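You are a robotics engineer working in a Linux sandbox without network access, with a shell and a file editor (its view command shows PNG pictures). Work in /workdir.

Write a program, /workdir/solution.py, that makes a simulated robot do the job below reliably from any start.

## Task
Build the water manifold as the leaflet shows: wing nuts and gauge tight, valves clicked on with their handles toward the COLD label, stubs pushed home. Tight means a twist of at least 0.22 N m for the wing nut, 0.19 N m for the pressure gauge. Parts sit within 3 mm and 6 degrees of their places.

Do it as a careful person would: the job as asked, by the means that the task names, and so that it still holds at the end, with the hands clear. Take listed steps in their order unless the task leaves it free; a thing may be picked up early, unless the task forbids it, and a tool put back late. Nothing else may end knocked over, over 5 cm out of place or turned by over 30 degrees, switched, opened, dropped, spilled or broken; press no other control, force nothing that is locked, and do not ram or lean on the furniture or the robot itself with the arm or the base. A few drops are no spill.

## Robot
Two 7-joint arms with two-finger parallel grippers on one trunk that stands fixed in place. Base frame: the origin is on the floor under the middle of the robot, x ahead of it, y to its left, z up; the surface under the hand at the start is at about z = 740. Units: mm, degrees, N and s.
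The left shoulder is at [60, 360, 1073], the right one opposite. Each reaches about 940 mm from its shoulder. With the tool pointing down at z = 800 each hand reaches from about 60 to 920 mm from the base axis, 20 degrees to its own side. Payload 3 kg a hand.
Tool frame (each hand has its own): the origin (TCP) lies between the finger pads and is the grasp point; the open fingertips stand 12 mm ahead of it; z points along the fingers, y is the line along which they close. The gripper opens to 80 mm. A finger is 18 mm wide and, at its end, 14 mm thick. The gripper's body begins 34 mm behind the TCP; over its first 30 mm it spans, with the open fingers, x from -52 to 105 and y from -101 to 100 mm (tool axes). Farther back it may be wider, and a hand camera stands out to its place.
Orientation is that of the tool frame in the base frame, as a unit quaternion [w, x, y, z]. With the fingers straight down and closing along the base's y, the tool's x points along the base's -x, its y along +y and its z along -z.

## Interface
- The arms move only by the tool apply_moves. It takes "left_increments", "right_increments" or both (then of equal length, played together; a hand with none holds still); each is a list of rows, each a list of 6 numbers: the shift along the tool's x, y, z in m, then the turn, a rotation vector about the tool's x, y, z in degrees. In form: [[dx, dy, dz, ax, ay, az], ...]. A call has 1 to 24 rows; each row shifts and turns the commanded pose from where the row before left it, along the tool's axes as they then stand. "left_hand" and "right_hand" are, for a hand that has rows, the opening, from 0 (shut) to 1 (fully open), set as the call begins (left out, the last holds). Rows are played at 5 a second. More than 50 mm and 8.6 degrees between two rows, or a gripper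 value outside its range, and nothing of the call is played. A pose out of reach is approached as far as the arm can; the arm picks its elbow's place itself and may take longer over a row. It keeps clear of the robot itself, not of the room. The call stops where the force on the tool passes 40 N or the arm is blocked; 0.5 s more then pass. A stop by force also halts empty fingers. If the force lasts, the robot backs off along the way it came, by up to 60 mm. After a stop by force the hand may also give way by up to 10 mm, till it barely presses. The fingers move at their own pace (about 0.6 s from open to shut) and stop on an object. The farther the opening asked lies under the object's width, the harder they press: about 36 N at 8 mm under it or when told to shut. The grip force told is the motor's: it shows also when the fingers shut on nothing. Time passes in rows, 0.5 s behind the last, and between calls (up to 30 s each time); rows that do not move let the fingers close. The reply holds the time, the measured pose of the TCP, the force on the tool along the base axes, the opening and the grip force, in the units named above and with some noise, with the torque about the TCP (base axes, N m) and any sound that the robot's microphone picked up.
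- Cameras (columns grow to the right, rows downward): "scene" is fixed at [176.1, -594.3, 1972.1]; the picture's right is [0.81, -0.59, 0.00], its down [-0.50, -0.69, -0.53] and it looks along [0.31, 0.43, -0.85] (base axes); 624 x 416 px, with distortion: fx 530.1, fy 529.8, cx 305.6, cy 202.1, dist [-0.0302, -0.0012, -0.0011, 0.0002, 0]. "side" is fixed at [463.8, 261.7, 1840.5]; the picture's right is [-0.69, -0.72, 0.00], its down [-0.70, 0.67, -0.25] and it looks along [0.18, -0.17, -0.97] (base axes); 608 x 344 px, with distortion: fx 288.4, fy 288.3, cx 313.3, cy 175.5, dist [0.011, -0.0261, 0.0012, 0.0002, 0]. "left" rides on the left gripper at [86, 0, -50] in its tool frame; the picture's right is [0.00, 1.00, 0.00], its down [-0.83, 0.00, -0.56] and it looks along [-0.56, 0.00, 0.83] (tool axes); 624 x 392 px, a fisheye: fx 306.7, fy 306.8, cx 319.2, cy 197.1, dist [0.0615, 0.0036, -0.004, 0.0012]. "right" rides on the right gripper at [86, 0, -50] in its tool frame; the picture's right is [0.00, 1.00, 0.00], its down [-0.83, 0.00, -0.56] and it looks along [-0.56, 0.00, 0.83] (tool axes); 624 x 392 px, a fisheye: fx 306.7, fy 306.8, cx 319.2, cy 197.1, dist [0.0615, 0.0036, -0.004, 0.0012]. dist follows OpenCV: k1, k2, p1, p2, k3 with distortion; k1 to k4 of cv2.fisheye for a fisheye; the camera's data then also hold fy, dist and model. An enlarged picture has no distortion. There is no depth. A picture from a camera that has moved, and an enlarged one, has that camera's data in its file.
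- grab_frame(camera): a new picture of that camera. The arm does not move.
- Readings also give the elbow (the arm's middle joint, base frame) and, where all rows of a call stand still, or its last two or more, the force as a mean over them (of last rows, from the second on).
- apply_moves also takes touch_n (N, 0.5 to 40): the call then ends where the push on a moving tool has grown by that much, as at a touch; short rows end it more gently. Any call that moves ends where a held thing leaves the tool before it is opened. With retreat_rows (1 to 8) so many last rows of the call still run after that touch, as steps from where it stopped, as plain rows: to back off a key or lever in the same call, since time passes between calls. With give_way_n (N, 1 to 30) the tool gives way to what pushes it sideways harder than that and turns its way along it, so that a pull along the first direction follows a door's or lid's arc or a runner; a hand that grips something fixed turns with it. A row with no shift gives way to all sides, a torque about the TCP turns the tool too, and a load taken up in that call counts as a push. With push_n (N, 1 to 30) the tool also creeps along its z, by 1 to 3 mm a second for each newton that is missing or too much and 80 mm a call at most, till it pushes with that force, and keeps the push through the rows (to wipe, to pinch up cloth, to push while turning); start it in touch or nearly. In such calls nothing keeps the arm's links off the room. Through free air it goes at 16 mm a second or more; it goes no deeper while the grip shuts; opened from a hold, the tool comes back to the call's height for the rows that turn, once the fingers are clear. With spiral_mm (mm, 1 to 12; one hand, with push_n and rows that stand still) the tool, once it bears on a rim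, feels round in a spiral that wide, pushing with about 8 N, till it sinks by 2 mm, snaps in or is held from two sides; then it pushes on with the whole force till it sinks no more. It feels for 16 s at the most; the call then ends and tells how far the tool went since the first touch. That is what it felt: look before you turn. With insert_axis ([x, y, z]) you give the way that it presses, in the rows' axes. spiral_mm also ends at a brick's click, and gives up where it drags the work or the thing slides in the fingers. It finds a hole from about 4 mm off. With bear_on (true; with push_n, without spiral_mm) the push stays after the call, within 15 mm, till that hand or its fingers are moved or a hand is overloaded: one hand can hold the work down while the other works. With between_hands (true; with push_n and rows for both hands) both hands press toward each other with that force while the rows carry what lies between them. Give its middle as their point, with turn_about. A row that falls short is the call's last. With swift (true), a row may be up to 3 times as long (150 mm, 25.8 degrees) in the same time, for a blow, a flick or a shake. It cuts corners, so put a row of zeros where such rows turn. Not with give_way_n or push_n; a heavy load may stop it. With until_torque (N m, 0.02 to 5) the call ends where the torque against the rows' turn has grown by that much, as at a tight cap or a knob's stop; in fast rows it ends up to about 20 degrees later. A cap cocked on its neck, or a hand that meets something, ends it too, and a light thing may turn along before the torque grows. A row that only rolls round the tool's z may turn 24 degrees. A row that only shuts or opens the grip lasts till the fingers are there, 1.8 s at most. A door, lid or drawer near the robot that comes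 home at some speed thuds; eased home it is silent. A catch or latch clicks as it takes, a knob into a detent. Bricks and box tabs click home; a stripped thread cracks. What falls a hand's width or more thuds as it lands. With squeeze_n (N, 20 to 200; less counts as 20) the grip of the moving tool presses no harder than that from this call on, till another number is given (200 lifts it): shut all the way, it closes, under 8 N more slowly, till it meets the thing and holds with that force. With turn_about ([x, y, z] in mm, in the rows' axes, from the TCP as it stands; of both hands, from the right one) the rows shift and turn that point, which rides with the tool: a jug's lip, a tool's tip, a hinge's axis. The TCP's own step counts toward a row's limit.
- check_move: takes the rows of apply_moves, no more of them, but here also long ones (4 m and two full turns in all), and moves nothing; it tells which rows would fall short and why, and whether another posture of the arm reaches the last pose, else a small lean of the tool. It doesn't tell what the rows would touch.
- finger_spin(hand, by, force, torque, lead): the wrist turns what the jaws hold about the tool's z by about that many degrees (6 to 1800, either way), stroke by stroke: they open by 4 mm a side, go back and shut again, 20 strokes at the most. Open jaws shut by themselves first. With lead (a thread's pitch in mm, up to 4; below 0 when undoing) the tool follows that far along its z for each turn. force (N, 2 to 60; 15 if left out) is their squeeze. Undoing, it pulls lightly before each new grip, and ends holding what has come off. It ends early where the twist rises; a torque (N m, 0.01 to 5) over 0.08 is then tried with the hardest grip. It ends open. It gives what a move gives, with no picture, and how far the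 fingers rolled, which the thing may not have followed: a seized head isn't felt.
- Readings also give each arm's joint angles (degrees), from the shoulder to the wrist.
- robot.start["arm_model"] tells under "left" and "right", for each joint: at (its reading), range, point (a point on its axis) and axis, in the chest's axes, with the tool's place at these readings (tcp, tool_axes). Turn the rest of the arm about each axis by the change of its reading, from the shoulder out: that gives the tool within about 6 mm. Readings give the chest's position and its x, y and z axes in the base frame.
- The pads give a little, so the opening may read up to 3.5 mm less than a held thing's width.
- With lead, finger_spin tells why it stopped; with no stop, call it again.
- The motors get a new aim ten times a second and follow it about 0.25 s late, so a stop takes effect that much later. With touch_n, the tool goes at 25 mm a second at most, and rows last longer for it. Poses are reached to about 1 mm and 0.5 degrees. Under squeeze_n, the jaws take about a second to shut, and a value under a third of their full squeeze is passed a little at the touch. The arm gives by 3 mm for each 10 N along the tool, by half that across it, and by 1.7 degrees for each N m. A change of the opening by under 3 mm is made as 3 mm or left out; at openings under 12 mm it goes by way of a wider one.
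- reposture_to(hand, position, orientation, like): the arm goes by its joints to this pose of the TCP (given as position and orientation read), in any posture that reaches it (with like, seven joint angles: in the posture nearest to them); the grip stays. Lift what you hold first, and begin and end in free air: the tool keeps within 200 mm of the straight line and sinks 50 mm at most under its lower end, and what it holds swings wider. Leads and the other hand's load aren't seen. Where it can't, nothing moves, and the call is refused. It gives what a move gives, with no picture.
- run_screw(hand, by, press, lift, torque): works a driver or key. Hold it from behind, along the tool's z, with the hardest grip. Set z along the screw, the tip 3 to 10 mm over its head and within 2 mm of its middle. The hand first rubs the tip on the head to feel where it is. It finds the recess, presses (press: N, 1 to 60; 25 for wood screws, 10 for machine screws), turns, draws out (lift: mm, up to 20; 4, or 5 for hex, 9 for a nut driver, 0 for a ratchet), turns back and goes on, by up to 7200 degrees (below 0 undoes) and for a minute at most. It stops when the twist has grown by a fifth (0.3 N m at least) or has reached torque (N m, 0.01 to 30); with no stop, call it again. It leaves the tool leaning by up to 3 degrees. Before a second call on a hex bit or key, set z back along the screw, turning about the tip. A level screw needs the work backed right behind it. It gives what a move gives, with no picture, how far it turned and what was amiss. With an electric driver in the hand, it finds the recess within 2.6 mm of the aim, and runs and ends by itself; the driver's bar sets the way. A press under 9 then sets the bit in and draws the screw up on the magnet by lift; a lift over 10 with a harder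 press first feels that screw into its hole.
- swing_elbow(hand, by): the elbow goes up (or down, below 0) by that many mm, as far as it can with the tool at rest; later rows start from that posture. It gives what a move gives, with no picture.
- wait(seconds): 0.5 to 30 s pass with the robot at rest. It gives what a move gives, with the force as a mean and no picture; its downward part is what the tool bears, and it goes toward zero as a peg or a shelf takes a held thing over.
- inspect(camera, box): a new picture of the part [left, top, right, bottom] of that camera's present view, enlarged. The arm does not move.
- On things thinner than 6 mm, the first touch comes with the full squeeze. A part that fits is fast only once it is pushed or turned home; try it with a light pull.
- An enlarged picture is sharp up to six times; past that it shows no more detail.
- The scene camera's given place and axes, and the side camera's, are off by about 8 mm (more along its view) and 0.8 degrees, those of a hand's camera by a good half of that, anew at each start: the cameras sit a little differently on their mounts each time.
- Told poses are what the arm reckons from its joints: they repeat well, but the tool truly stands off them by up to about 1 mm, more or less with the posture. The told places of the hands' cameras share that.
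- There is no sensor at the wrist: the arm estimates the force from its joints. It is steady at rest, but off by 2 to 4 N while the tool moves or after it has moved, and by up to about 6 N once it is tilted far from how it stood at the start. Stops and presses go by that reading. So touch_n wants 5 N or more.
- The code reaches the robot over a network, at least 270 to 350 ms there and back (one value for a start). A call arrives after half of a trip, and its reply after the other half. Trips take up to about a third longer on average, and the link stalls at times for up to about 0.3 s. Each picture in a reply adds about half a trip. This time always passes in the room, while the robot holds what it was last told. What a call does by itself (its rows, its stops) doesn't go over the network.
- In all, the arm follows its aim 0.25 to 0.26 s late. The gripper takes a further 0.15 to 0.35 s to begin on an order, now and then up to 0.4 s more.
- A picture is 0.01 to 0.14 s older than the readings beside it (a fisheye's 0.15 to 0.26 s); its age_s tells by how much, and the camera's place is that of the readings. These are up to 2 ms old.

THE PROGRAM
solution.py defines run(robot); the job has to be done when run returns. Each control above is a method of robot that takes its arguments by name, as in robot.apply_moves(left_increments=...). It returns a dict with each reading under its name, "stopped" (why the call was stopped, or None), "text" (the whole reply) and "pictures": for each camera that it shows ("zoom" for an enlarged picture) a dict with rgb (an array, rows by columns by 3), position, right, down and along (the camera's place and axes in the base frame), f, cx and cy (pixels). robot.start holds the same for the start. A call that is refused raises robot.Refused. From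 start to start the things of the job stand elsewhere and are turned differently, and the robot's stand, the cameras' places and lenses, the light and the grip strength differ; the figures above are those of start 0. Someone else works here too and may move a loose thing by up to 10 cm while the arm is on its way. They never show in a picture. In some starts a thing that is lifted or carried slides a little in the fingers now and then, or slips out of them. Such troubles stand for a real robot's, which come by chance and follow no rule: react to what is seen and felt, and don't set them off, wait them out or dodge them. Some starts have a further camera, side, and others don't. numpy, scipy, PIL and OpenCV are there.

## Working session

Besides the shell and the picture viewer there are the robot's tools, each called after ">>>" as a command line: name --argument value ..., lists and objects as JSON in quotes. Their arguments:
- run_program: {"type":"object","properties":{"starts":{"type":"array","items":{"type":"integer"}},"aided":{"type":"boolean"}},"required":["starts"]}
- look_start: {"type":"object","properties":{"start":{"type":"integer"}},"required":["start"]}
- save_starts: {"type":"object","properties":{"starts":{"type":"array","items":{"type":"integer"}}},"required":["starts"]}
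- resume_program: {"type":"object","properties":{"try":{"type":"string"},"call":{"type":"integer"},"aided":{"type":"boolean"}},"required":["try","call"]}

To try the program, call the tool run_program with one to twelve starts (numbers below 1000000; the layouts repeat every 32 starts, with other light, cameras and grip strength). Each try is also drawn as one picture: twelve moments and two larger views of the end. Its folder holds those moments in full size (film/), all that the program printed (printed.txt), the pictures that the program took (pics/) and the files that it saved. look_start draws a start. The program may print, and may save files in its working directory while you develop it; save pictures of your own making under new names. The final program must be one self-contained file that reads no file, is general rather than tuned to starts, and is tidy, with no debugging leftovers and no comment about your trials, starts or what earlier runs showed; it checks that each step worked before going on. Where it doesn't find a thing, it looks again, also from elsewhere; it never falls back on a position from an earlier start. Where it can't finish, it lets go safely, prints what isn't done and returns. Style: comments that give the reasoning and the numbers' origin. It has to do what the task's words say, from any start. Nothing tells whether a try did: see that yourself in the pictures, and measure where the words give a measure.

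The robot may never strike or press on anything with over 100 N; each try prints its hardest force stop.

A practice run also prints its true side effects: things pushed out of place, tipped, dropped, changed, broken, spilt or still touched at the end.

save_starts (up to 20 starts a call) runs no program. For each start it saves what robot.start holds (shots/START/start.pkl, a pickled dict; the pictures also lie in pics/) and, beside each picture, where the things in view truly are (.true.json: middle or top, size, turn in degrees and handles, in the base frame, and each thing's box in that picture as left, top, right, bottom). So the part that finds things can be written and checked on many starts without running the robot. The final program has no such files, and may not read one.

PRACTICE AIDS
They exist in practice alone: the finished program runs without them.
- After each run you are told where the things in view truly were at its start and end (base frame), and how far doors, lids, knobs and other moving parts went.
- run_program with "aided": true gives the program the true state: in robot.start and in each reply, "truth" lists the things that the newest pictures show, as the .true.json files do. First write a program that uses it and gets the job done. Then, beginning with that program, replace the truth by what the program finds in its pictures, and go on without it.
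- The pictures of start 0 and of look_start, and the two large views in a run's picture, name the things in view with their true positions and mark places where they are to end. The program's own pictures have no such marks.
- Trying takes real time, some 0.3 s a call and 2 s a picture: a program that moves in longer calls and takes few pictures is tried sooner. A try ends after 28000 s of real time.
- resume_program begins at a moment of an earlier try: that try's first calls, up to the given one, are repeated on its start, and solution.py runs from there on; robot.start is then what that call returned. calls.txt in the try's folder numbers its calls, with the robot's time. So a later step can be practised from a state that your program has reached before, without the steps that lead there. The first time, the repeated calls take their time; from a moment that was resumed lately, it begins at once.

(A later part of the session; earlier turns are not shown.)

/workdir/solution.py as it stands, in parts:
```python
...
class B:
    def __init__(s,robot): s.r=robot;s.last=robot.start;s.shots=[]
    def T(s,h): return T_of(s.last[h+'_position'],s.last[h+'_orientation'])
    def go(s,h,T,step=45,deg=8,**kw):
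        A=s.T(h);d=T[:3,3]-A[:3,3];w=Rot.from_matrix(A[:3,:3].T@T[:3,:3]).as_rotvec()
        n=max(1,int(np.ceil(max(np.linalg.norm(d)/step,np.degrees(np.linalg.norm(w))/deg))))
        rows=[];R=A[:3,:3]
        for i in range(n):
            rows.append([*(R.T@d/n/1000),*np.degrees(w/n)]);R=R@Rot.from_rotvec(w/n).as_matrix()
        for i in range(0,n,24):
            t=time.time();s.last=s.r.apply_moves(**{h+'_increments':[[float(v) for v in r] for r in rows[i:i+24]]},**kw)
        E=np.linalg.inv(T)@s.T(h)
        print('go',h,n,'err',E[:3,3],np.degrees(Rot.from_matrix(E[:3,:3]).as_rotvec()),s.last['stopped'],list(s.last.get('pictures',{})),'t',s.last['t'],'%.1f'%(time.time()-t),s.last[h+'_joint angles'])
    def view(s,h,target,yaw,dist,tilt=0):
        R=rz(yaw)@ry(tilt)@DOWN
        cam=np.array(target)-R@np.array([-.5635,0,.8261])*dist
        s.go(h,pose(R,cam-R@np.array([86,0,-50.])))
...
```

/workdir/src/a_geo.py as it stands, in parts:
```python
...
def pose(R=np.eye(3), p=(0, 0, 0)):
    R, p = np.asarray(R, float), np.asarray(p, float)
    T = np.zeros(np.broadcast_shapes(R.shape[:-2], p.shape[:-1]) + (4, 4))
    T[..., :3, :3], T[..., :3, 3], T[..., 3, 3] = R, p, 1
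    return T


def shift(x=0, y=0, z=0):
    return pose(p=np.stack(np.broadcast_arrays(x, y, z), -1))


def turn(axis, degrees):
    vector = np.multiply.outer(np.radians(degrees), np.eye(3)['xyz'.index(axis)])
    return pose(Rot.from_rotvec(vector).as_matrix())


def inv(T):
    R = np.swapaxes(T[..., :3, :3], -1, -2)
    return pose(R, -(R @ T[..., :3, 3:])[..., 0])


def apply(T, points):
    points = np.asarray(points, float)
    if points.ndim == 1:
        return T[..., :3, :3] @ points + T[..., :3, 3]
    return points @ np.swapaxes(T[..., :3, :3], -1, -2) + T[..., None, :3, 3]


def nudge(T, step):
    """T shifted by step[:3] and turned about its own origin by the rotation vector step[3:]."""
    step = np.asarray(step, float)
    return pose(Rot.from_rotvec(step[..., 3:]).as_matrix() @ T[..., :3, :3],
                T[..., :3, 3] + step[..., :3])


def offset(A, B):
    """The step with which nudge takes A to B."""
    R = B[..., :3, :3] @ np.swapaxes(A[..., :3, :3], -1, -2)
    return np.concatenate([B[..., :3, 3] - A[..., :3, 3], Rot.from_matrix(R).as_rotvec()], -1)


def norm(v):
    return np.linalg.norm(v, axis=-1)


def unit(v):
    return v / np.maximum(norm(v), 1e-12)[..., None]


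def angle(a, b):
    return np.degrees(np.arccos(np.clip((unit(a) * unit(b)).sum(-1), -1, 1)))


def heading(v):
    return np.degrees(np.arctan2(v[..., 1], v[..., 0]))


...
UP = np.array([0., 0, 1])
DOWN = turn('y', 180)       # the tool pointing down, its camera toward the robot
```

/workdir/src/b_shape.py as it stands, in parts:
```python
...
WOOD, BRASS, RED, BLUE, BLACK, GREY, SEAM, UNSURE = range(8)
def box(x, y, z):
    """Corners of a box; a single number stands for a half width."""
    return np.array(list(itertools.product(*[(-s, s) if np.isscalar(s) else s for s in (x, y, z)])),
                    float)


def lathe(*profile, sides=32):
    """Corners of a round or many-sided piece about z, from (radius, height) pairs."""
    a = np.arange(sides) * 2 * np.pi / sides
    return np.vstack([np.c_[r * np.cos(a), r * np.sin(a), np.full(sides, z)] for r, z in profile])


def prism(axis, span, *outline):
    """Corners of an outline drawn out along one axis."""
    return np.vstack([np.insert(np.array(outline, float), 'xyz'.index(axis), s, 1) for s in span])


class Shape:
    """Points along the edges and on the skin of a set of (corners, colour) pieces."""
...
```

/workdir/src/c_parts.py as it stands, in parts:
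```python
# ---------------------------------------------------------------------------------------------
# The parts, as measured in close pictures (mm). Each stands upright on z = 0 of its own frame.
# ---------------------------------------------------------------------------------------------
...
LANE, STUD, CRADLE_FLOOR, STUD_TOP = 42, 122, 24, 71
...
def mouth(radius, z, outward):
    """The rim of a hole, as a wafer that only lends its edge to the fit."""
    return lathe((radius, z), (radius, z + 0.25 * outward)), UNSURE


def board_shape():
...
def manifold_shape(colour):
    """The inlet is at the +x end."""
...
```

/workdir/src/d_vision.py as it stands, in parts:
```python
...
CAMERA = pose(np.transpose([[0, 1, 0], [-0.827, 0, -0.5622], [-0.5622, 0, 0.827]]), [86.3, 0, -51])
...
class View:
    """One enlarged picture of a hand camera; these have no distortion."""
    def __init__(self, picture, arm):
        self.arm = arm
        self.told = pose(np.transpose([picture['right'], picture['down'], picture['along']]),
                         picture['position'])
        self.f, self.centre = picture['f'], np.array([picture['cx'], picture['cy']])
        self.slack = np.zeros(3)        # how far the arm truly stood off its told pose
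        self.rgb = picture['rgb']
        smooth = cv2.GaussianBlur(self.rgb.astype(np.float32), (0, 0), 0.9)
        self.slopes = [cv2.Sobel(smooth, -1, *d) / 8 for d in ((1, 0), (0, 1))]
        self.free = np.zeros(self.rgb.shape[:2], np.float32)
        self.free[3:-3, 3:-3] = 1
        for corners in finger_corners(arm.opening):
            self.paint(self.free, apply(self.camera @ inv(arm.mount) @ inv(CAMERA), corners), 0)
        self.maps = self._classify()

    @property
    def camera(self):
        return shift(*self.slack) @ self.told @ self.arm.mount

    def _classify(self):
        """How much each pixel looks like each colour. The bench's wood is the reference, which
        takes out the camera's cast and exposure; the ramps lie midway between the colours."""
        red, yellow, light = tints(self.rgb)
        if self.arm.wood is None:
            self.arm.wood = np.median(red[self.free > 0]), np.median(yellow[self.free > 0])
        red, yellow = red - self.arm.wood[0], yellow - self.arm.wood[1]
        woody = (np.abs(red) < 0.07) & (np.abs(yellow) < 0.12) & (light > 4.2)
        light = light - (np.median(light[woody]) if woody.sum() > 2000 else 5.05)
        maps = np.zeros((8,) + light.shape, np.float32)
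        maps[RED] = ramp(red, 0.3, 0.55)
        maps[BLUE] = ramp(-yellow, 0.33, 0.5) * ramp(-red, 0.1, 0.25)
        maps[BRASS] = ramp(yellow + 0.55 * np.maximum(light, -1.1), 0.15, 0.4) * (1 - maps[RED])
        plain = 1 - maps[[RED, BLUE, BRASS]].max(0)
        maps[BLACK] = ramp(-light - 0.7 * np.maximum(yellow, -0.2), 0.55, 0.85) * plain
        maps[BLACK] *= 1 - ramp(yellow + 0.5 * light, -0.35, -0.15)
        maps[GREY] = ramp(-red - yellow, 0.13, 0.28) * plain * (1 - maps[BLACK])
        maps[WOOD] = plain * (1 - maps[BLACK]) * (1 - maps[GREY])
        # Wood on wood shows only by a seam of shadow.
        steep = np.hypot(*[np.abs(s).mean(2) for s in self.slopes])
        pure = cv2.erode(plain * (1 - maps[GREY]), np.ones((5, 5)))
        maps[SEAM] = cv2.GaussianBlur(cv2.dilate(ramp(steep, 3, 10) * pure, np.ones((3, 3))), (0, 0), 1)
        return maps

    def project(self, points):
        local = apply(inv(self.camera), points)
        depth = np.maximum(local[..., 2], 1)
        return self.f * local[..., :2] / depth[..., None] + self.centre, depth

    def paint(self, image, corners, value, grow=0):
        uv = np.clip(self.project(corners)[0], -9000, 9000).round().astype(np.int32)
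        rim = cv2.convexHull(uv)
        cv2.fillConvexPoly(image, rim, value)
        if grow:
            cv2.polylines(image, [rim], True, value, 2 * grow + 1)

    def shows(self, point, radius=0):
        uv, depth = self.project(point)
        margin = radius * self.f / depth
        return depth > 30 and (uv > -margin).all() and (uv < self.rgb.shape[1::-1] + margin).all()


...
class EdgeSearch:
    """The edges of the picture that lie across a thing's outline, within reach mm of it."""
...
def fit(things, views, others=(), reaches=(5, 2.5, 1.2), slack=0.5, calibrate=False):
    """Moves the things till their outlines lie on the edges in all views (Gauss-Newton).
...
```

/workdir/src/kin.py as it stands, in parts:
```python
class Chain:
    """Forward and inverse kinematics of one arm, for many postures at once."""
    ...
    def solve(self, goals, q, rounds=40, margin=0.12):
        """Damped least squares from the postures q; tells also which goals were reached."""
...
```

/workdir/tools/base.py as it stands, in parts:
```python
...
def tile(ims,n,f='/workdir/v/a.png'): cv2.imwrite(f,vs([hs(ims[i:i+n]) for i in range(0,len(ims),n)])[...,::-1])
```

View /workdir/v/a.png

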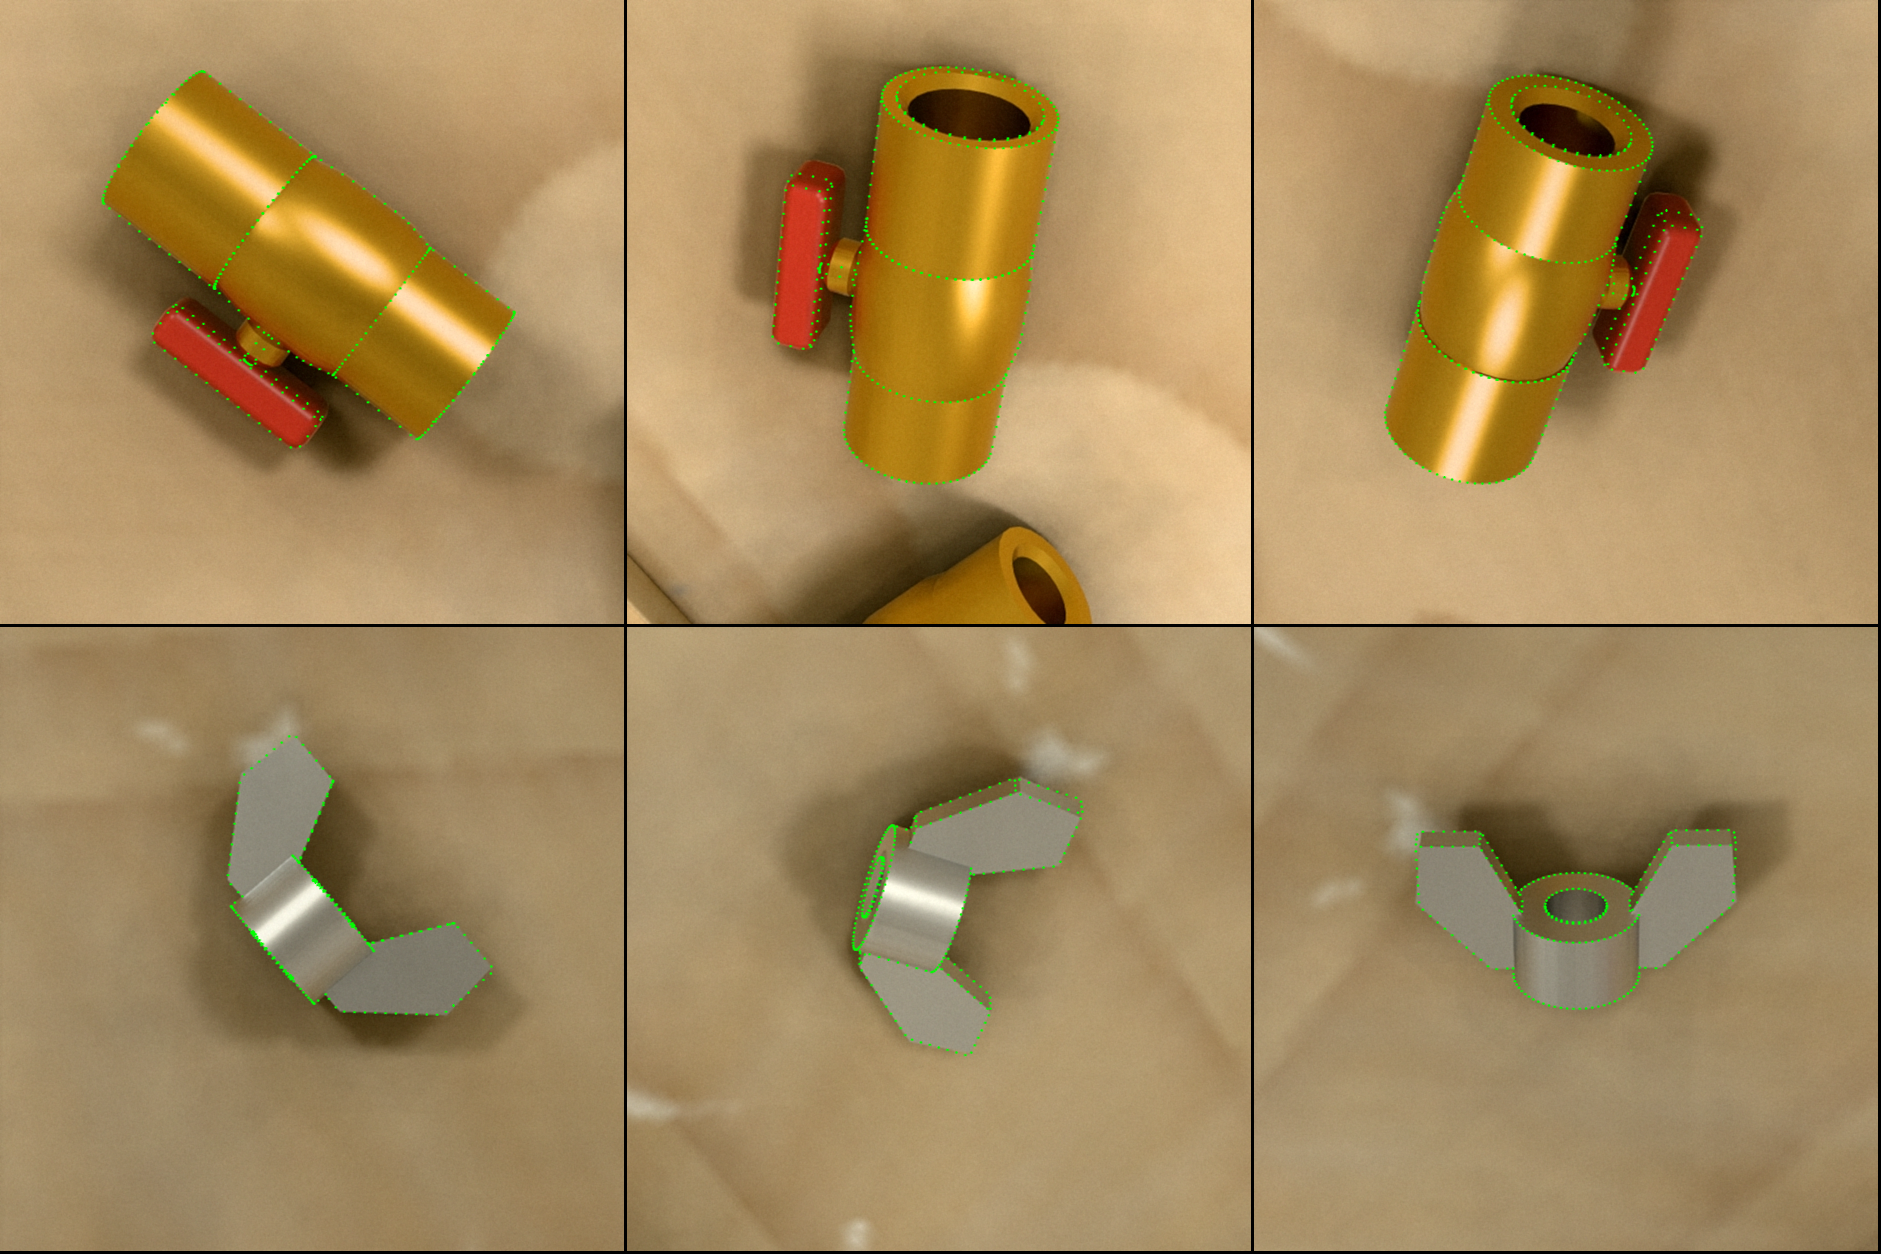

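```bash
cd /workdir && cat >> src/c_parts.py <<'E'


def valve_shape(colour):
    """The narrow bore is below, the wide one above, and the handle on the -y side."""
    stem = apply(shift(z=26) @ turn('x', 90), lathe((3.3, 10), (3.3, 18), sides=16))
    belly = lathe((11.5, 15), (12.4, 20), (12.7, 26), (12.4, 31), (12, 36))
    return Shape([(lathe((11.5, 0), (11.5, 15)), BRASS), (belly, BRASS), (lathe((12, 36), (12, 56)), BRASS),
                  (stem, BRASS), (box(3.8, (-23.8, -18), (12.7, 39.3)), colour),
                  mouth(8.4, 0, -1), mouth(10, 56, 1)], 2)


def nut_shape():
    wing = prism('y', (-2, 2), (7.5, 2), (12, 2), (21.8, 12.5), (21.8, 22), (13, 22), (7.5, 11))
    return Shape([(lathe((8.9, 0), (8.9, 11)), GREY), (wing, GREY), (wing * [-1, 1, 1], GREY),
                  mouth(4.3, 11, 1), mouth(4.8, 0, -1)], 1.5)


def gauge_shape():
    return Shape([(lathe((10.5, 0), (10.5, 13)), BRASS), (lathe((10, 13), (10, 30)), BRASS),
                  (lathe((22, 30), (25, 33), (25, 51), (24, 52)), BLACK),
                  (lathe((23.4, 52), (23.4, 52.3)), UNSURE), mouth(7, 0, -1)], 2.5)
E
cat > src/g_arm.py <<'E'
# ---------------------------------------------------------------------------------------------
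# One arm, its gripper and its camera
# ---------------------------------------------------------------------------------------------

def finger_corners(opening):
    """Both fingers as boxes in the tool frame: the tip and the thicker root."""
    h = opening / 2
    return [corners * [1, side, 1] for side in (1, -1)
            for corners in (box(9, (h, h + 14), (-5, 12)), box(10.5, (h + 1, h + 26), (-34, -5)))]


class Arm:
    def __init__(self, robot, name):
        self.robot, self.name = robot, name
        self.chain = Chain(robot.start, name)
        self.lens = robot.start['pictures'][name]
        self.mount, self.wood = np.eye(4), None
        self.read(robot.start)

    def read(self, reply):
        own = lambda key: np.array(reply[f'{self.name}_{key}'], float)
        self.T = pose(Rot.from_quat(np.roll(own('orientation'), -1)).as_matrix(), own('position'))
        self.q = np.radians(own('joint angles'))
        self.opening, self.force, self.twist = own('opening'), own('wrist_force'), own('ft_torque')
        self.stopped, self.text = reply.get('stopped'), reply.get('text', '')

    def rows(self, path, stride=45, swing=8.2):
        """Rows through the poses of path; a pose given twice makes a pause."""
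        rows, T = [], self.T
        for goal in path:
            step = offset(T, goal)
            n = int(np.ceil(max(norm(step[:3]) / stride, np.degrees(norm(step[3:])) / swing, 1)))
            poses = nudge(T, np.arange(n + 1)[:, None] / n * step)
            local = offset(np.eye(4), inv(poses[:-1]) @ poses[1:])
            rows += np.c_[local[:, :3] / 1000, np.degrees(local[:, 3:])].tolist()
            T = goal
        return rows

    def play(self, rows, opening=None, **options):
        """Plays the rows; False if they were cut short."""
        if opening is not None:
            options[f'{self.name}_hand'] = float(np.clip(opening / 80, 0, 1))
        for i in range(0, len(rows), 24):
            self.read(self.robot.apply_moves(**{f'{self.name}_increments': rows[i:i + 24]}, **options))
            if self.stopped:
                return False
        return True

    def move(self, *path, stride=45, **options):
        return self.play(self.rows(path, stride), **options)

    def rest(self, rows=1, **options):
        return self.play([[0.0] * 6] * rows, **options)

    def reposture(self, goal, q):
        self.read(self.robot.reposture_to(
            hand=self.name, position=goal[:3, 3].tolist(), like=np.degrees(q).tolist(),
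            orientation=np.roll(Rot.from_matrix(goal[:3, :3]).as_quat(), 1).tolist()))

    def picture(self, point=None, radius=1000):
        """An enlarged picture of a ball in the room, or else of all that the camera sees."""
        size = np.array(self.lens['rgb'].shape[1::-1])
        local = UP if point is None else apply(inv(self.T @ CAMERA), point)
        # In a fisheye, pixels go with angles. Below 52 px the enlargement shows nothing more.
        middle = unit(local[:2]) * np.radians(angle(local, UP)) * self.lens['f']
        half = np.clip(np.arctan(radius / norm(local)) * self.lens['f'], 52, size[1] / 2 - 2)
        middle = np.clip(middle + [self.lens['cx'], self.lens['cy']], half, size - half)
        frame = np.r_[middle - half, middle + half].astype(int).tolist()
        return View(self.robot.inspect(camera=self.name, box=frame)['pictures']['zoom'], self)
E
python - <<'E'
s=open('/workdir/src/d_vision.py').read()
s=s.replace("self.paint(self.free, apply(self.camera @ inv(arm.mount) @ inv(CAMERA), corners), 0)","self.paint(self.free, apply(self.tool, corners), 0, 6)")
s=s.replace("""    def _classify(self):""","""    @property
    def tool(self):
        return shift(*self.slack) @ self.told @ inv(CAMERA)

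    def _classify(self):""")
open('/workdir/src/d_vision.py','w').write(s)
E
cat > src/x2.py <<'E'
import pickle
np.set_printoptions(precision=2,suppress=True,linewidth=170)
SIGN={'left':1,'right':-1}
def best_q(arm,T):
    ch=arm.chain;s=SIGN[arm.name];az=np.degrees(np.arctan2(T[1,3]-360*s,T[0,3]-60))*-s
    seeds=np.radians([[az*.6,10,az*.4,120,0,60,q7] for q7 in(-170,-90,-10,70)])
    q,ok=ch.solve(np.repeat(T[None],4,0),seeds,80)
    cost=(((q-(ch.lo+ch.hi)/2)/(ch.hi-ch.lo)*2)**4).sum(1)+100*~ok
    return q[cost.argmin()],ok[cost.argmin()]
def rep(arm,T):
    q,ok=best_q(arm,T);assert ok,T
    arm.reposture(T,q)
class Th:
    def __init__(s,shape,T,give=(10,10,.5,.002,.002,.3)): s.shape=shape;s.T=T;s.give=np.array(give,float)
    @property
    def middle(s): return apply(s.T,s.shape.middle)
def draw(view,things,name):
    im=view.rgb.copy()
    for t in things:
        if not view.shows(t.middle,t.shape.radius): continue
        s=EdgeSearch(t,view,list(things),1)
        if not s.count: continue
        for u in view.project(s.points)[0]: cv2.circle(im,tuple((u*16).round().astype(int)),int(10),(0,255,0),-1,cv2.LINE_AA,4)
    cv2.imwrite(name+'.png',im[...,::-1])
def say(arm,tag,full=False):
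    print(tag,'p',arm.T[:3,3],'F',arm.force,'M',arm.twist,'open',arm.opening,'stop',arm.stopped)
    if full: print('   ',arm.text.replace('\n',' | '))
def six(A,B): return offset(A,B)*[1,1,1,57.3,57.3,57.3]
def setup(robot):
    L,R=Arm(robot,'left'),Arm(robot,'right')
    L.mount=nudge(np.eye(4),[.44,-3.16,-8.96,*np.radians([-.12,.24,.24])]);R.mount=nudge(np.eye(4),[-.29,-4.49,-5.6,*np.radians([.02,.02,-.41])])
    return L,R
BOARD=shift(674.6,66.5,740)@turn('z',-87.59)
E
cat > tools/x.sh <<'E'
#!/bin/bash
cd /workdir; cat src/a_geo.py src/b_shape.py src/c_parts.py src/d_vision.py src/kin.py src/g_arm.py src/x2.py $1 > solution.py
E
chmod +x tools/x.sh
cat > /tmp/e1.py <<'E'
def run(robot):
    L,R=setup(robot)
    rep(L,shift(350,520,1050)@DOWN)
    board=Th(board_shape(),BOARD);cold=Th(manifold_shape(BLUE),shift(542.6,72.15,740)@turn('z',-89.36));hot=Th(manifold_shape(RED),shift(827.85,30.47,740)@turn('z',-90.33))
    rep(R,shift(450,-100,950)@DOWN);R.picture()
    # table touch: does the push last between calls?
    R.move(shift(420,-150,770)@DOWN,opening=0);say(R,'above',True)
    R.move(shift(z=-25)@R.T,touch_n=6);say(R,'touch',True)
    R.rest(3);say(R,'rest')
    R.move(shift(z=-4)@R.T);say(R,'pushed4')
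    R.rest(3);say(R,'rest')
    R.move(shift(z=10)@R.T);say(R,'up10')
    R.rest(5,push_n=15);say(R,'push15',True)
    R.rest(3);say(R,'rest')
    R.move(shift(z=10)@R.T);say(R,'up10')
    print(robot.check_move(right_increments=[[0,0,-.1,0,0,0],[0,0,0,0,0,200],[-.6,0,0,0,0,0]]))
    R.move(shift(z=150)@R.T,opening=50)
    for m,lane in((cold,-LANE),(hot,LANE)):
        grip=shift(0,0,17)@turn('z',0)@DOWN
        R.move(shift(z=100)@m.T@grip,opening=50);say(R,'hover');print(np.degrees(R.q))
        v=R.picture();fit([m],[v],[board],slack=.01);draw(v,[m,board],'m%d'%lane);print(m.T[:3,3],heading(m.T[:3,0]))
        if m is hot:
            R.move(shift(z=30)@m.T@grip);R.move(m.T@grip,touch_n=6);say(R,'down',True)
            if R.stopped: R.move(shift(z=100)@R.T);return
        else: R.move(m.T@grip);say(R,'down')
        R.rest(opening=0);say(R,'shut',True)
        G=inv(R.T)@m.T
        R.move(shift(z=90)@R.T);R.rest(3);say(R,'lifted')
        goal=board.T@shift(0,lane,CRADLE_FLOOR)
        R.move(shift(z=66)@goal@inv(G),shift(z=25)@goal@inv(G));say(R,'over')
        v=R.picture();m.T=v.tool@G;m.give=np.array([3,3,3,.05,.05,.05]);fit([m,board],[v],slack=.01);draw(v,[m,board],'h%d'%lane)
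        print('slid',six(v.tool@G,m.T),'board',six(BOARD,board.T));G=inv(v.tool)@m.T;goal=board.T@shift(0,lane,CRADLE_FLOOR)
        R.move(shift(z=15)@goal@inv(G));say(R,'aim')
        R.move(shift(z=-4)@goal@inv(G),touch_n=8);say(R,'touch',True);print(six(goal,R.T@G))
        R.rest(opening=45);R.move(shift(z=110)@R.T)
        v=R.picture();m.T=goal;fit([m,board],[v],slack=.01);draw(v,[m,board],'p%d'%lane);print('placed',six(board.T@shift(0,lane,CRADLE_FLOOR),m.T))
E
tools/x.sh /tmp/e1.py
```

```text
(no output)
```

>>> run_program --starts '[0]'

```text
start 0: the program ran to its end; ended at 59 s after 41 calls; force stops 2, the hardest at 40 N; side effects: none; picture: runs/010_start0/film.png
truly, at the start (base frame, mm): manifold backboard middle [674.0, 66.0, 775.0], turned -88.0 degrees; cold manifold middle [543.0, 60.0, 761.0], turned -89.0 degrees; pipe stub middle [791.0, -182.0, 793.0], turned -60.0 degrees; pipe stub middle [837.0, -261.0, 793.0], turned -60.0 degrees; pipe stub middle [860.0, -301.0, 793.0], turned -60.0 degrees; hot manifold middle [826.0, 18.0, 761.0], turned -90.0 degrees; pipe stub middle [814.0, -222.0, 793.0], turned -60.0 degrees; pipe stub middle [883.0, -341.0, 793.0], turned -60.0 degrees; clamp strap middle [710.0, -346.0, 748.0], turned -15.0 degrees; clamp strap middle [621.0, -190.0, 748.0], turned 159.0 degrees; shutoff valve middle [516.0, 479.0, 756.0], turned 155.0 degrees; shutoff valve middle [595.0, 335.0, 760.0], turned -38.0 degrees; shutoff valve middle [587.0, 397.0, 761.0], turned -108.0 degrees; shutoff valve middle [819.0, 250.0, 751.0], turned -90.0 degrees; shutoff valve middle [516.0, 390.0, 751.0], turned 115.0 degrees; wing nut middle [516.0, -286.0, 749.0], turned -37.0 degrees
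truly, at the end (base frame, mm): manifold backboard middle [674.0, 66.0, 775.0], turned -88.0 degrees; cold manifold middle [632.0, 53.0, 785.0], turned -88.0 degrees; pipe stub middle [791.0, -182.0, 793.0], turned -60.0 degrees; pipe stub middle [837.0, -261.0, 793.0], turned -60.0 degrees; pipe stub middle [860.0, -301.0, 793.0], turned -60.0 degrees; hot manifold middle [826.0, 18.0, 761.0], turned -90.0 degrees; pipe stub middle [814.0, -222.0, 793.0], turned -60.0 degrees; pipe stub middle [883.0, -341.0, 793.0], turned -60.0 degrees; clamp strap middle [710.0, -346.0, 748.0], turned -15.0 degrees; clamp strap middle [621.0, -190.0, 748.0], turned 159.0 degrees; shutoff valve middle [516.0, 479.0, 756.0], turned 155.0 degrees; shutoff valve middle [595.0, 335.0, 760.0], turned -38.0 degrees; shutoff valve middle [587.0, 397.0, 761.0], turned -108.0 degrees; shutoff valve middle [819.0, 250.0, 751.0], turned -90.0 degrees; shutoff valve middle [516.0, 390.0, 751.0], turned 115.0 degrees; wing nut middle [516.0, -286.0, 749.0], turned -37.0 degrees
axes: [[1.0, 0.0, 0.0], [0.0, 1.0, 0.0], [0.0, 0.0, 1.0]] | stops so far: 2, the hardest at 40 N
shut p [762.1  39.9 864.5] F [-0.4  1.7 -0.8] M [-0.18 -0.1  -0.01] open 0.0 stop None
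    t: 46.3 | left_position: [350.7, 519.5, 1050.0] | left_orientation: [-0.001, 0.002, 1.0, 0.0] | left_wrist_force: [-1.8, -0.4, -1.1] | left_mean force: [-1.88, -0.4, -1.11] | left_ft_torque: [-0.01, -0.36, -0.15] | left_opening: 80.0 | left_finger_force: 0.0 | left_joint angles: [-12.2, -39.8, -15.8, 157.3, -11.5, 61.9, -19.2] | left_elbow: [-82.9, 351.9, 1367.0] | right_position: [762.1, 39.9, 864.5] | right_orientation: [0.001, 0.705, 0.71, 0.001] | right_wrist_force: [-0.4, 1.7, -0.8] | right_mean force: [-0.49, 1.56, -0.82] | right_ft_torque: [-0.18, -0.1, -0.01] | right_opening: 0.0 | right_finger_force: 28.3 | right_joint angles: [35.2, 76.5, -20.4, 26.6, 20.1, 78.3, 115.6] | right_elbow: [342.0, -196.0, 1072.0] | right joints allow a turn about the tool's z of: [0.0, -330.0] | chest position: [0.2, 0.1, 1073.0] | chest axes: [[1.0, 0.0, 0.0], [0.0, 1.0, 0.0], [0.0, 0.0, 1.0]] | stops so far: 2, the hardest at 40 N
lifted p [760.   39.6 931.6] F [-1.   1.4 -0.3] M [-0.09 -0.2   0.  ] open 0.0 stop None
over p [651.7  73.7 913.2] F [-1.5  1.7 -1.7] M [-0.19 -0.2   0.04] open 0.0 stop None
slid [-0.96  0.08 -1.35  2.62  0.79  1.38] board [ 0.11  0.52  0.25  0.05  0.03 -0.03]
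aim p [651.4  81.6 903. ] F [-0.5  2.5 -0.2] M [-0.39 -0.07 -0.03] open 0.0 stop None
touch p [651.   82.3 883.9] F [-3.1  2.  -0.7] M [-0.3  -0.42 -0.01] open 0.0 stop None
    t: 54.7 | left_position: [350.7, 519.5, 1050.1] | left_orientation: [-0.001, 0.002, 1.0, 0.0] | left_wrist_force: [-2.3, -0.4, -2.4] | left_ft_torque: [0.07, -0.29, -0.12] | left_opening: 80.0 | left_finger_force: 0.0 | left_joint angles: [-12.2, -39.8, -15.8, 157.3, -11.5, 61.9, -19.2] | left_elbow: [-82.9, 351.9, 1367.0] | right_position: [651.0, 82.3, 883.9] | right_orientation: [0.02, 0.697, 0.717, -0.01] | right_wrist_force: [-3.1, 2.0, -0.7] | right_ft_torque: [-0.3, -0.42, -0.01] | right_opening: 0.0 | right_finger_force: 27.9 | right_joint angles: [50.9, 48.1, -18.9, 76.2, 13.4, 58.8, 119.2] | right_elbow: [261.8, -153.9, 1226.0] | right joints allow a turn about the tool's z of: [0.0, -350.0] | chest position: [0.2, 0.1, 1073.0] | chest axes: [[1.0, 0.0, 0.0], [0.0, 1.0, 0.0], [0.0, 0.0, 1.0]] | stops so far: 2, the hardest at 40 N
[-0.14  0.66 -4.16  0.15  0.02 -0.19]
placed [ 2.55  2.27  1.17  1.48 -3.83 -0.25]
```

```bash
cd /workdir && sed -E 's/left_[a-z_ ]+: (\[[^]]*\]|[0-9.]+) \| //g; s/chest position.*\]\] //; s/right_(position|orientation|wrist_force|ft_torque|opening|elbow): (\[[^]]*\]|[0-9.]+) \| //g' runs/010_start0/printed.txt | cut -c1-700 | head -40; cat runs/010_start0/calls.txt | tr '\n' ';'
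```

```text
above p [ 420.7 -150.7  770.5] F [-2.7  1.8  0.1] M [-0.12 -0.24 -0.12] open 0.0 stop None
    t: 7.0 | right_finger_force: 27.7 | right_joint angles: [18.9, 20.1, 8.0, 150.2, -14.7, 10.5, 40.9] | right joints allow a turn about the tool's z of: [140.0, -290.0] | chest position: [-0.0, 0.1, 1073.0] | chest axes: [[1.0, 0.0, 0.0002], [0.0, 1.0, 0.0], [-0.0002, 0.0, 1.0]]
touch p [ 420.3 -150.6  752.4] F [-0.3  2.4  0.2] M [-0.24 -0.07 -0.09] open 4.5 stop stopped in row 1 (right hand): the force on the tool passed its limit at 40 N (the readings are from after the stop); the commanded pose is now the measured one
    t: 8.8 | right_finger_force: 0.0 | right_joint angles: [21.1, 23.6, 5.5, 149.3, -16.1, 7.8, 42.2] | right joints allow a turn about the tool's z of: [140.0, -290.0] | | stops so far: 1, the hardest at 40 N | stopped in row 1 (right hand): the force on the tool passed its limit at 40 N (the readings are from after the stop); the commanded pose is now the measured one
rest p [ 420.2 -150.5  752.5] F [-1.7  1.7 -0.7] M [-0.22 -0.16 -0.02] open 0.0 stop None
pushed4 p [ 420.2 -150.5  752.4] F [-4.4 -0.5 10.4] M [-0.28 -0.17 -0.04] open 0.0 stop None
rest p [ 420.2 -150.5  752.4] F [-4.3 -0.3 10.2] M [-0.27 -0.13 -0.05] open 0.0 stop None
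up10 p [ 420.4 -150.6  758.8] F [-0.5  2.2 -3.3] M [-0.3  -0.1  -0.04] open 0.0 stop None
push15 p [ 419.2 -150.5  752.3] F [-3.7  1.7  2.3] M [-0.26 -0.52 -0.05] open 0.0 stop stopped in row 3 (right hand): the force on the tool passed its limit at 40 N (the readings are from after the stop); the commanded pose is now the measured one
    t: 15.7 | right_mean force: [-2.18, 1.01, 3.05] | right_finger_force: 0.1 | right_joint angles: [21.3, 23.5, 5.5, 149.4, -16.0, 7.7, 42.2] | right joints allow a turn about the tool's z of: [140.0, -290.0] | | stops so far: 2, the hardest at 40 N | stopped in row 3 (right hand): the force on the tool passed its limit at 40 N (the readings are from after the stop); the commanded pose is now the measured one
rest p [ 419.6 -150.6  752.3] F [-2.8  2.2  1.5] M [-0.29 -0.42 -0.06] open 0.0 stop None
up10 p [ 419.3 -150.6  762.3] F [ 0.4  2.6 -2.1] M [-0.31 -0.05 -0.03] open 0.0 stop None
{'stopped': None, 'text': 'right hand would fall short: row 2, 3 (row 2: joint 7 at its end (1 is at the shoulder); short by 0.0 mm and 60.0 degrees; no clear posture reaches the last pose from here)', 'right hand would fall short': 'row 2, 3 (row 2: joint 7 at its end (1 is at the shoulder); short by 0.0 mm and 60.0 degrees; no clear posture reaches the last pose from here)', 'pictures': {}}
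hover p [542.7  73.  856.2] F [-1.8  1.8  0. ] M [-0.24 -0.31  0.03] open 49.6 stop None
[ 64.1  36.  -24.2 104.2  20.   44.2 118.7]
[542.52  72.23 740.67] -89.3298782587676
down p [543.2  71.8 758. ] F [-3.3  1.5 -0.2] M [-0.21 -0.55  0.04] open 49.6 stop None
shut p [542.8  71.7 757.8] F [-3.9  1.9 -1.1] M [-0.47 -0.58  0.01] open 27.8 stop None
    t: 27.5 | right_mean force: [-3.54, 1.76, -1.39] | right_finger_force: 35.7 | right_joint angles: [65.8, 48.6, -25.2, 101.0, 31.9, 37.4, 111.6] | right joints allow a turn about the tool's z of: [20.0, -360.0] | | stops so far: 2, the hardest at 40 N
lifted p [543.1  71.6 847.8] F [ 0.3  0.8 -4.2] M [-0.16 -0.05 -0.05] open 27.8 stop None
over p [633.2  63.7 806.3] F [-1.2  2.9 -5.4] M [-0.41 -0.17 -0.1 ] open 27.8 stop None
slid [ 0.37 -0.42 -0.13 -0.09 -0.   -0.02] board [ 0.08 -0.49  0.35  0.06  0.03 -0.31]
aim p [632.9  64.2 795.9] F [ 0.1  1.4 -5.9] M [-0.27 -0.03  0.01] open 27.8 stop None
touch p [632.1  64.6 781.8] F [ 0.2  1.2 -3.4] M [-0.13 -0.08  0.01] open 27.8 stop stopped in row 1 (right hand): the force on the tool changed by as much as was asked; the commanded pose now lies on the row's line, as far along as the tool got
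    t: 35.7 | right_finger_force: 36.1 | right_joint angles: [56.7, 54.8, -25.2, 84.0, 28.6, 47.2, 109.1] | right joints allow a turn about the tool's z of: [10.0, -360.0] | | stops so far: 2, the hardest at 40 N | stopped in row 1 (right hand): the force on the tool changed by as much as was asked; the commanded pose now lies on the row's line, as far along as the tool got
[-0.52  0.33  0.17  0.13 -0.12  0.17]
placed [-0.24  0.25  0.03 -0.17 -0.38 -0.07]
hover p [760.6  41.7 868.4] F [-1.6  3.5 -1.7] M [-0.41 -0.22  0.15] open 49.9 stop None
[ 35.6  75.9 -21.1  27.3  20.7  78.4 115.6]
[826.92  30.8  740.83] -90.40891431403085
down p [762.1  39.9 864. ] F [-0.8  1.6 -1.2] M [-0.19 -0.12  0.03] open 49.9 stop None
    t: 44.5 | right_finger_force: 0.1 | right_joint angles: [35.2, 76.5, -20.4, 26.6, 20.1, 78.3, 115.6] | right hand out of reach, approached as far as the arm can: row 1 (row 1: joint 7 at its end (1 is at the shoulder); short by 40.0 mm and 0.0 degrees) | right joints allow a turn about the tool's z of: [0.0, -330.0] | | stops so far: 2, the hardest at 40 N
shut p [762.1  39.9 864.5] F [-0.4  1.7 -0.8] M [-0.18 -0.1  -0.01] open 0.0 stop None
    t: 46.3 | right_mean force: [-0.49, 1.56, -0.82] | right_finger_force: 28.3 | right_joint angles: [35.2, 76.5, -20.4, 26.6, 20.1, 78.3, 115.6] | right joints allow a turn about the tool's z of: [0.0, -330.0] | | stops so far: 2, the hardest at 40 N
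lifted p [760.   39.6 931.6] F [-1.   1.4 -0.3] M [-0.09 -0.2   0.  ] open 0.0 stop None
over p [651.7  73.7 913.2] F [-1.5  1.7 -1.7] M [-0.19 -0.2   0.04] open 0.0 stop None
slid [-0.96  0.08 -1.35  2.62  0.79  1.38] board [ 0.11  0.52  0.25  0.05  0.03 -0.03]
aim p [651.4  81.6 903. ] F [-0.5  2.5 -0.2] M [-0.39 -0.07 -0.03] open 0.0 stop None
touch p [651.   82.3 883.9] F [-3.1  2.  -0.7] M [-0.3  -0.42 -0.01] open 0.0 stop None
    t: 54.7 | right_finger_force: 27.9 | right_joint angles: [50.9, 48.1, -18.9, 76.2, 13.4, 58.8, 119.2] | right joints allow a turn about the tool's z of: [0.0, -350.0] | | stops so far: 2, the hardest at 40 N
1 2.6 s reposture_to;2 4.5 s reposture_to;3 4.9 s inspect;4 7.0 s apply_moves;5 8.8 s apply_moves;6 10.8 s apply_moves;7 11.8 s apply_moves;8 13.3 s apply_moves;9 14.3 s apply_moves;10 15.7 s apply_moves;11 17.1 s apply_moves;12 18.2 s apply_moves;13 18.6 s check_move;14 20.7 s apply_moves;15 23.9 s apply_moves;16 24.3 s inspect;17 26.0 s apply_moves;18 27.5 s apply_moves;19 28.8 s apply_moves;20 30.2 s apply_moves;21 32.0 s apply_moves;22 32.4 s inspect;23 33.7 s apply_moves;24 35.7 s apply_moves;25 37.1 s apply_moves;26 38.6 s apply_moves;27 38.9 s inspect;28 41.3 s apply_moves;29 41.7 s inspect;30 43.2 s apply_moves;31 44.5 s apply_moves;32 46.3 s apply_moves;33 47.6 s apply_moves;34 49.1 s apply_moves;35 51.2 s apply_moves;36 51.6 s inspect;37 53.1 s apply_moves;38 54.7 s apply_moves;39 56.4 s apply_moves;40 57.8 s apply_moves;41 58.2 s inspect;
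```

View /workdir/runs/010_start0/film.png

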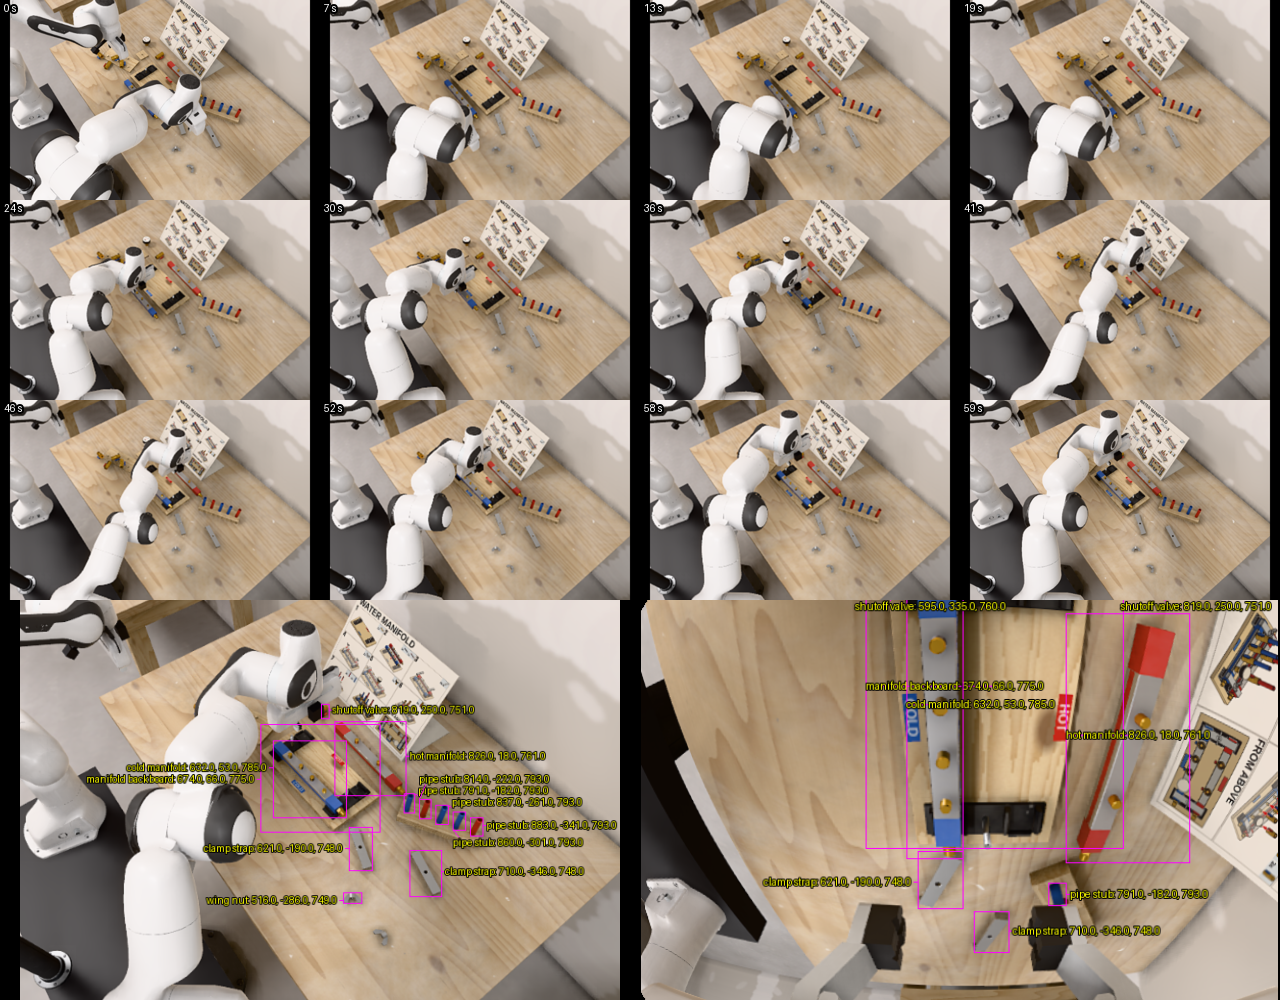

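```bash
cd /workdir
cat > tools/reach.py <<'E'
exec(open('/workdir/tools/base.py').read());exec(open('/workdir/src/kin.py').read())
st=pickle.load(open('shots/0/start.pkl','rb'))
ch=Chain(st,'left');print(np.degrees(ch.lo),np.degrees(ch.hi));print(ch.point,ch.axis)
def seeds(T):
    az=-heading(T[:,:3,3]-[60,360,0]);return [np.radians(np.c_[az*.6,az*0+20,az*.4,az*0+90,az*0,az*0+60,az*0+q7]) for q7 in(-150,-50,50)]
for z in(757,840,930):
  out=[]
  for tilt in(0,10,20,30,45):
    d=np.arange(760,1000,5.);T=shift(60+d*np.cos(-.4),360+d*np.sin(-.4),z)@turn('z',-23)@turn('y',-tilt)@DOWN
    ok=np.any([ch.solve(T,s,80)[1] for s in seeds(T)],0);out.append(d[ok].max())
  print(z,out)
for n in range(32):
    th=json.load(open(f'shots/{n}/pics/000_scene.true.json'))['things'];row={}
    for t in th:
        c=np.array(t['centre'][:2]);k=t['name'].split()[-1] if 'manifold' not in t['name'].split()[-1] else t['name'].split()[0]
        dl,dr=norm(c-[60,360]),norm(c-[60,-360])
        if k=='backboard':
            T=shift(*c,0)@turn('z',t['yaw']);P=apply(T,[[-75,-42,0],[25,-42,0],[79,-42,0],[-50,42,0],[50,42,0]]);Q=apply(T,[[122,0,0],[-122,0,0]])
            row['portL']=norm(P[:,:2]-[60,360]).max();row['portR']=norm(P[:,:2]-[60,-360]).max();row['studR']=norm(Q[:,:2]-[60,-360]).max();row['studmin']=np.minimum(norm(Q[:,:2]-[60,-360]),norm(Q[:,:2]-[60,360])).max()
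        else: row[k]=max(row.get(k,0),min(dl,dr))
    print(n,' '.join('%s %d'%(k,row[k]) for k in sorted(row)))
E
python tools/reach.py
```

```text
[-164.  -99. -164.    6. -164.  -33. -209.] [164.  99. 164. 174. 164. 179. 119.]
[[  60.34  360.08 1073.  ]
 [  60.34  360.08 1073.  ]
 [  -3.95  378.5  1381.8 ]
 [  70.64  347.77 1399.2 ]
 [ 418.98  209.23 1282.1 ]
 [ 418.98  209.23 1282.1 ]
 [ 500.87  177.2  1175.1 ]] [[ 0.    0.   -1.  ]
 [ 0.28  0.96  0.  ]
 [ 0.2  -0.06 -0.98]
 [ 0.38  0.93  0.02]
 [-0.81  0.32  0.49]
 [ 0.36  0.93  0.  ]
 [ 0.   -0.    1.  ]]
757 [np.float64(800.0), np.float64(830.0), np.float64(855.0), np.float64(875.0), np.float64(885.0)]
840 [np.float64(805.0), np.float64(840.0), np.float64(870.0), np.float64(890.0), np.float64(910.0)]
930 [np.float64(805.0), np.float64(840.0), np.float64(870.0), np.float64(900.0), np.float64(925.0)]
0 cold 568 hot 838 nut 461 portL 741 portR 809 strap 650 stub 823 studR 819 studmin 688 valve 766
1 cold 745 hot 803 nut 473 portL 732 portR 661 strap 762 stub 667 studR 671 studmin 602 valve 590
2 cold 681 hot 804 nut 561 portL 628 portR 804 strap 800 stub 694 studR 833 studmin 620 valve 698
3 cold 692 hot 798 nut 568 portL 616 portR 634 strap 742 stub 639 studR 649 studmin 645 valve 623
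4 cold 729 hot 838 nut 764 portL 637 portR 807 strap 612 stub 660 studR 831 studmin 633 valve 784
5 cold 753 hot 783 nut 551 portL 750 portR 701 strap 800 stub 656 studR 709 studmin 625 valve 591
6 cold 816 hot 848 nut 548 portL 757 portR 742 strap 449 stub 684 studR 756 studmin 648 valve 710
7 cold 717 hot 792 nut 591 portL 568 portR 704 strap 882 stub 678 studR 721 studmin 598 valve 704
8 cold 753 hot 807 nut 873 portL 584 portR 587 strap 669 stub 630 studR 595 studmin 422 valve 633
9 cold 724 hot 814 nut 438 portL 539 portR 659 strap 552 stub 671 studR 696 studmin 531 valve 624
10 cold 770 hot 846 nut 333 portL 711 portR 711 strap 520 stub 616 studR 723 studmin 590 valve 692
11 cold 716 hot 792 nut 662 portL 685 portR 574 strap 739 stub 605 studR 572 studmin 572 valve 570
12 cold 810 hot 864 nut 488 portL 755 portR 769 strap 644 stub 766 studR 782 studmin 648 valve 763
13 cold 769 hot 836 nut 511 portL 628 portR 640 strap 779 stub 616 studR 658 studmin 654 valve 607
14 cold 771 hot 830 nut 562 portL 647 portR 655 strap 602 stub 715 studR 667 studmin 667 valve 770
15 cold 770 hot 844 nut 793 portL 746 portR 777 strap 561 stub 653 studR 789 studmin 654 valve 663
16 cold 756 hot 816 nut 428 portL 721 portR 697 strap 755 stub 541 studR 710 studmin 600 valve 733
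17 cold 725 hot 797 nut 746 portL 675 portR 679 strap 638 stub 633 studR 675 studmin 539 valve 659
18 cold 807 hot 870 nut 619 portL 733 portR 664 strap 835 stub 718 studR 681 studmin 617 valve 802
19 cold 801 hot 867 nut 491 portL 762 portR 757 strap 870 stub 680 studR 761 studmin 648 valve 790
20 cold 751 hot 822 nut 828 portL 661 portR 602 strap 594 stub 768 studR 596 studmin 596 valve 604
21 cold 786 hot 889 nut 850 portL 732 portR 624 strap 569 stub 742 studR 671 studmin 671 valve 744
22 cold 712 hot 840 nut 430 portL 659 portR 773 strap 554 stub 690 studR 793 studmin 637 valve 690
23 cold 754 hot 879 nut 769 portL 717 portR 588 strap 549 stub 685 studR 634 studmin 634 valve 732
24 cold 725 hot 779 nut 781 portL 684 portR 741 strap 812 stub 662 studR 758 studmin 612 valve 644
25 cold 801 hot 839 nut 503 portL 762 portR 759 strap 829 stub 717 studR 764 studmin 647 valve 643
26 cold 816 hot 860 nut 718 portL 672 portR 740 strap 576 stub 734 studR 761 studmin 706 valve 697
27 cold 753 hot 836 nut 339 portL 747 portR 584 strap 542 stub 651 studR 582 studmin 582 valve 756
28 cold 761 hot 846 nut 524 portL 648 portR 586 strap 770 stub 658 studR 588 studmin 588 valve 672
29 cold 772 hot 852 nut 642 portL 803 portR 711 strap 583 stub 708 studR 710 studmin 671 valve 731
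30 cold 771 hot 818 nut 511 portL 762 portR 587 strap 558 stub 704 studR 634 studmin 634 valve 694
31 cold 736 hot 812 nut 488 portL 615 portR 670 strap 766 stub 685 studR 664 studmin 664 valve 576
```

```bash
cd /workdir && python - <<'E'
exec(open('tools/base.py').read())
S=pickle.load(open('runs/007_start0/shots.pkl','rb'))
tile([S[i]['rgb'] for i in(0,1,2,6,7,8)],3)
E
```

```text
(no output)
```

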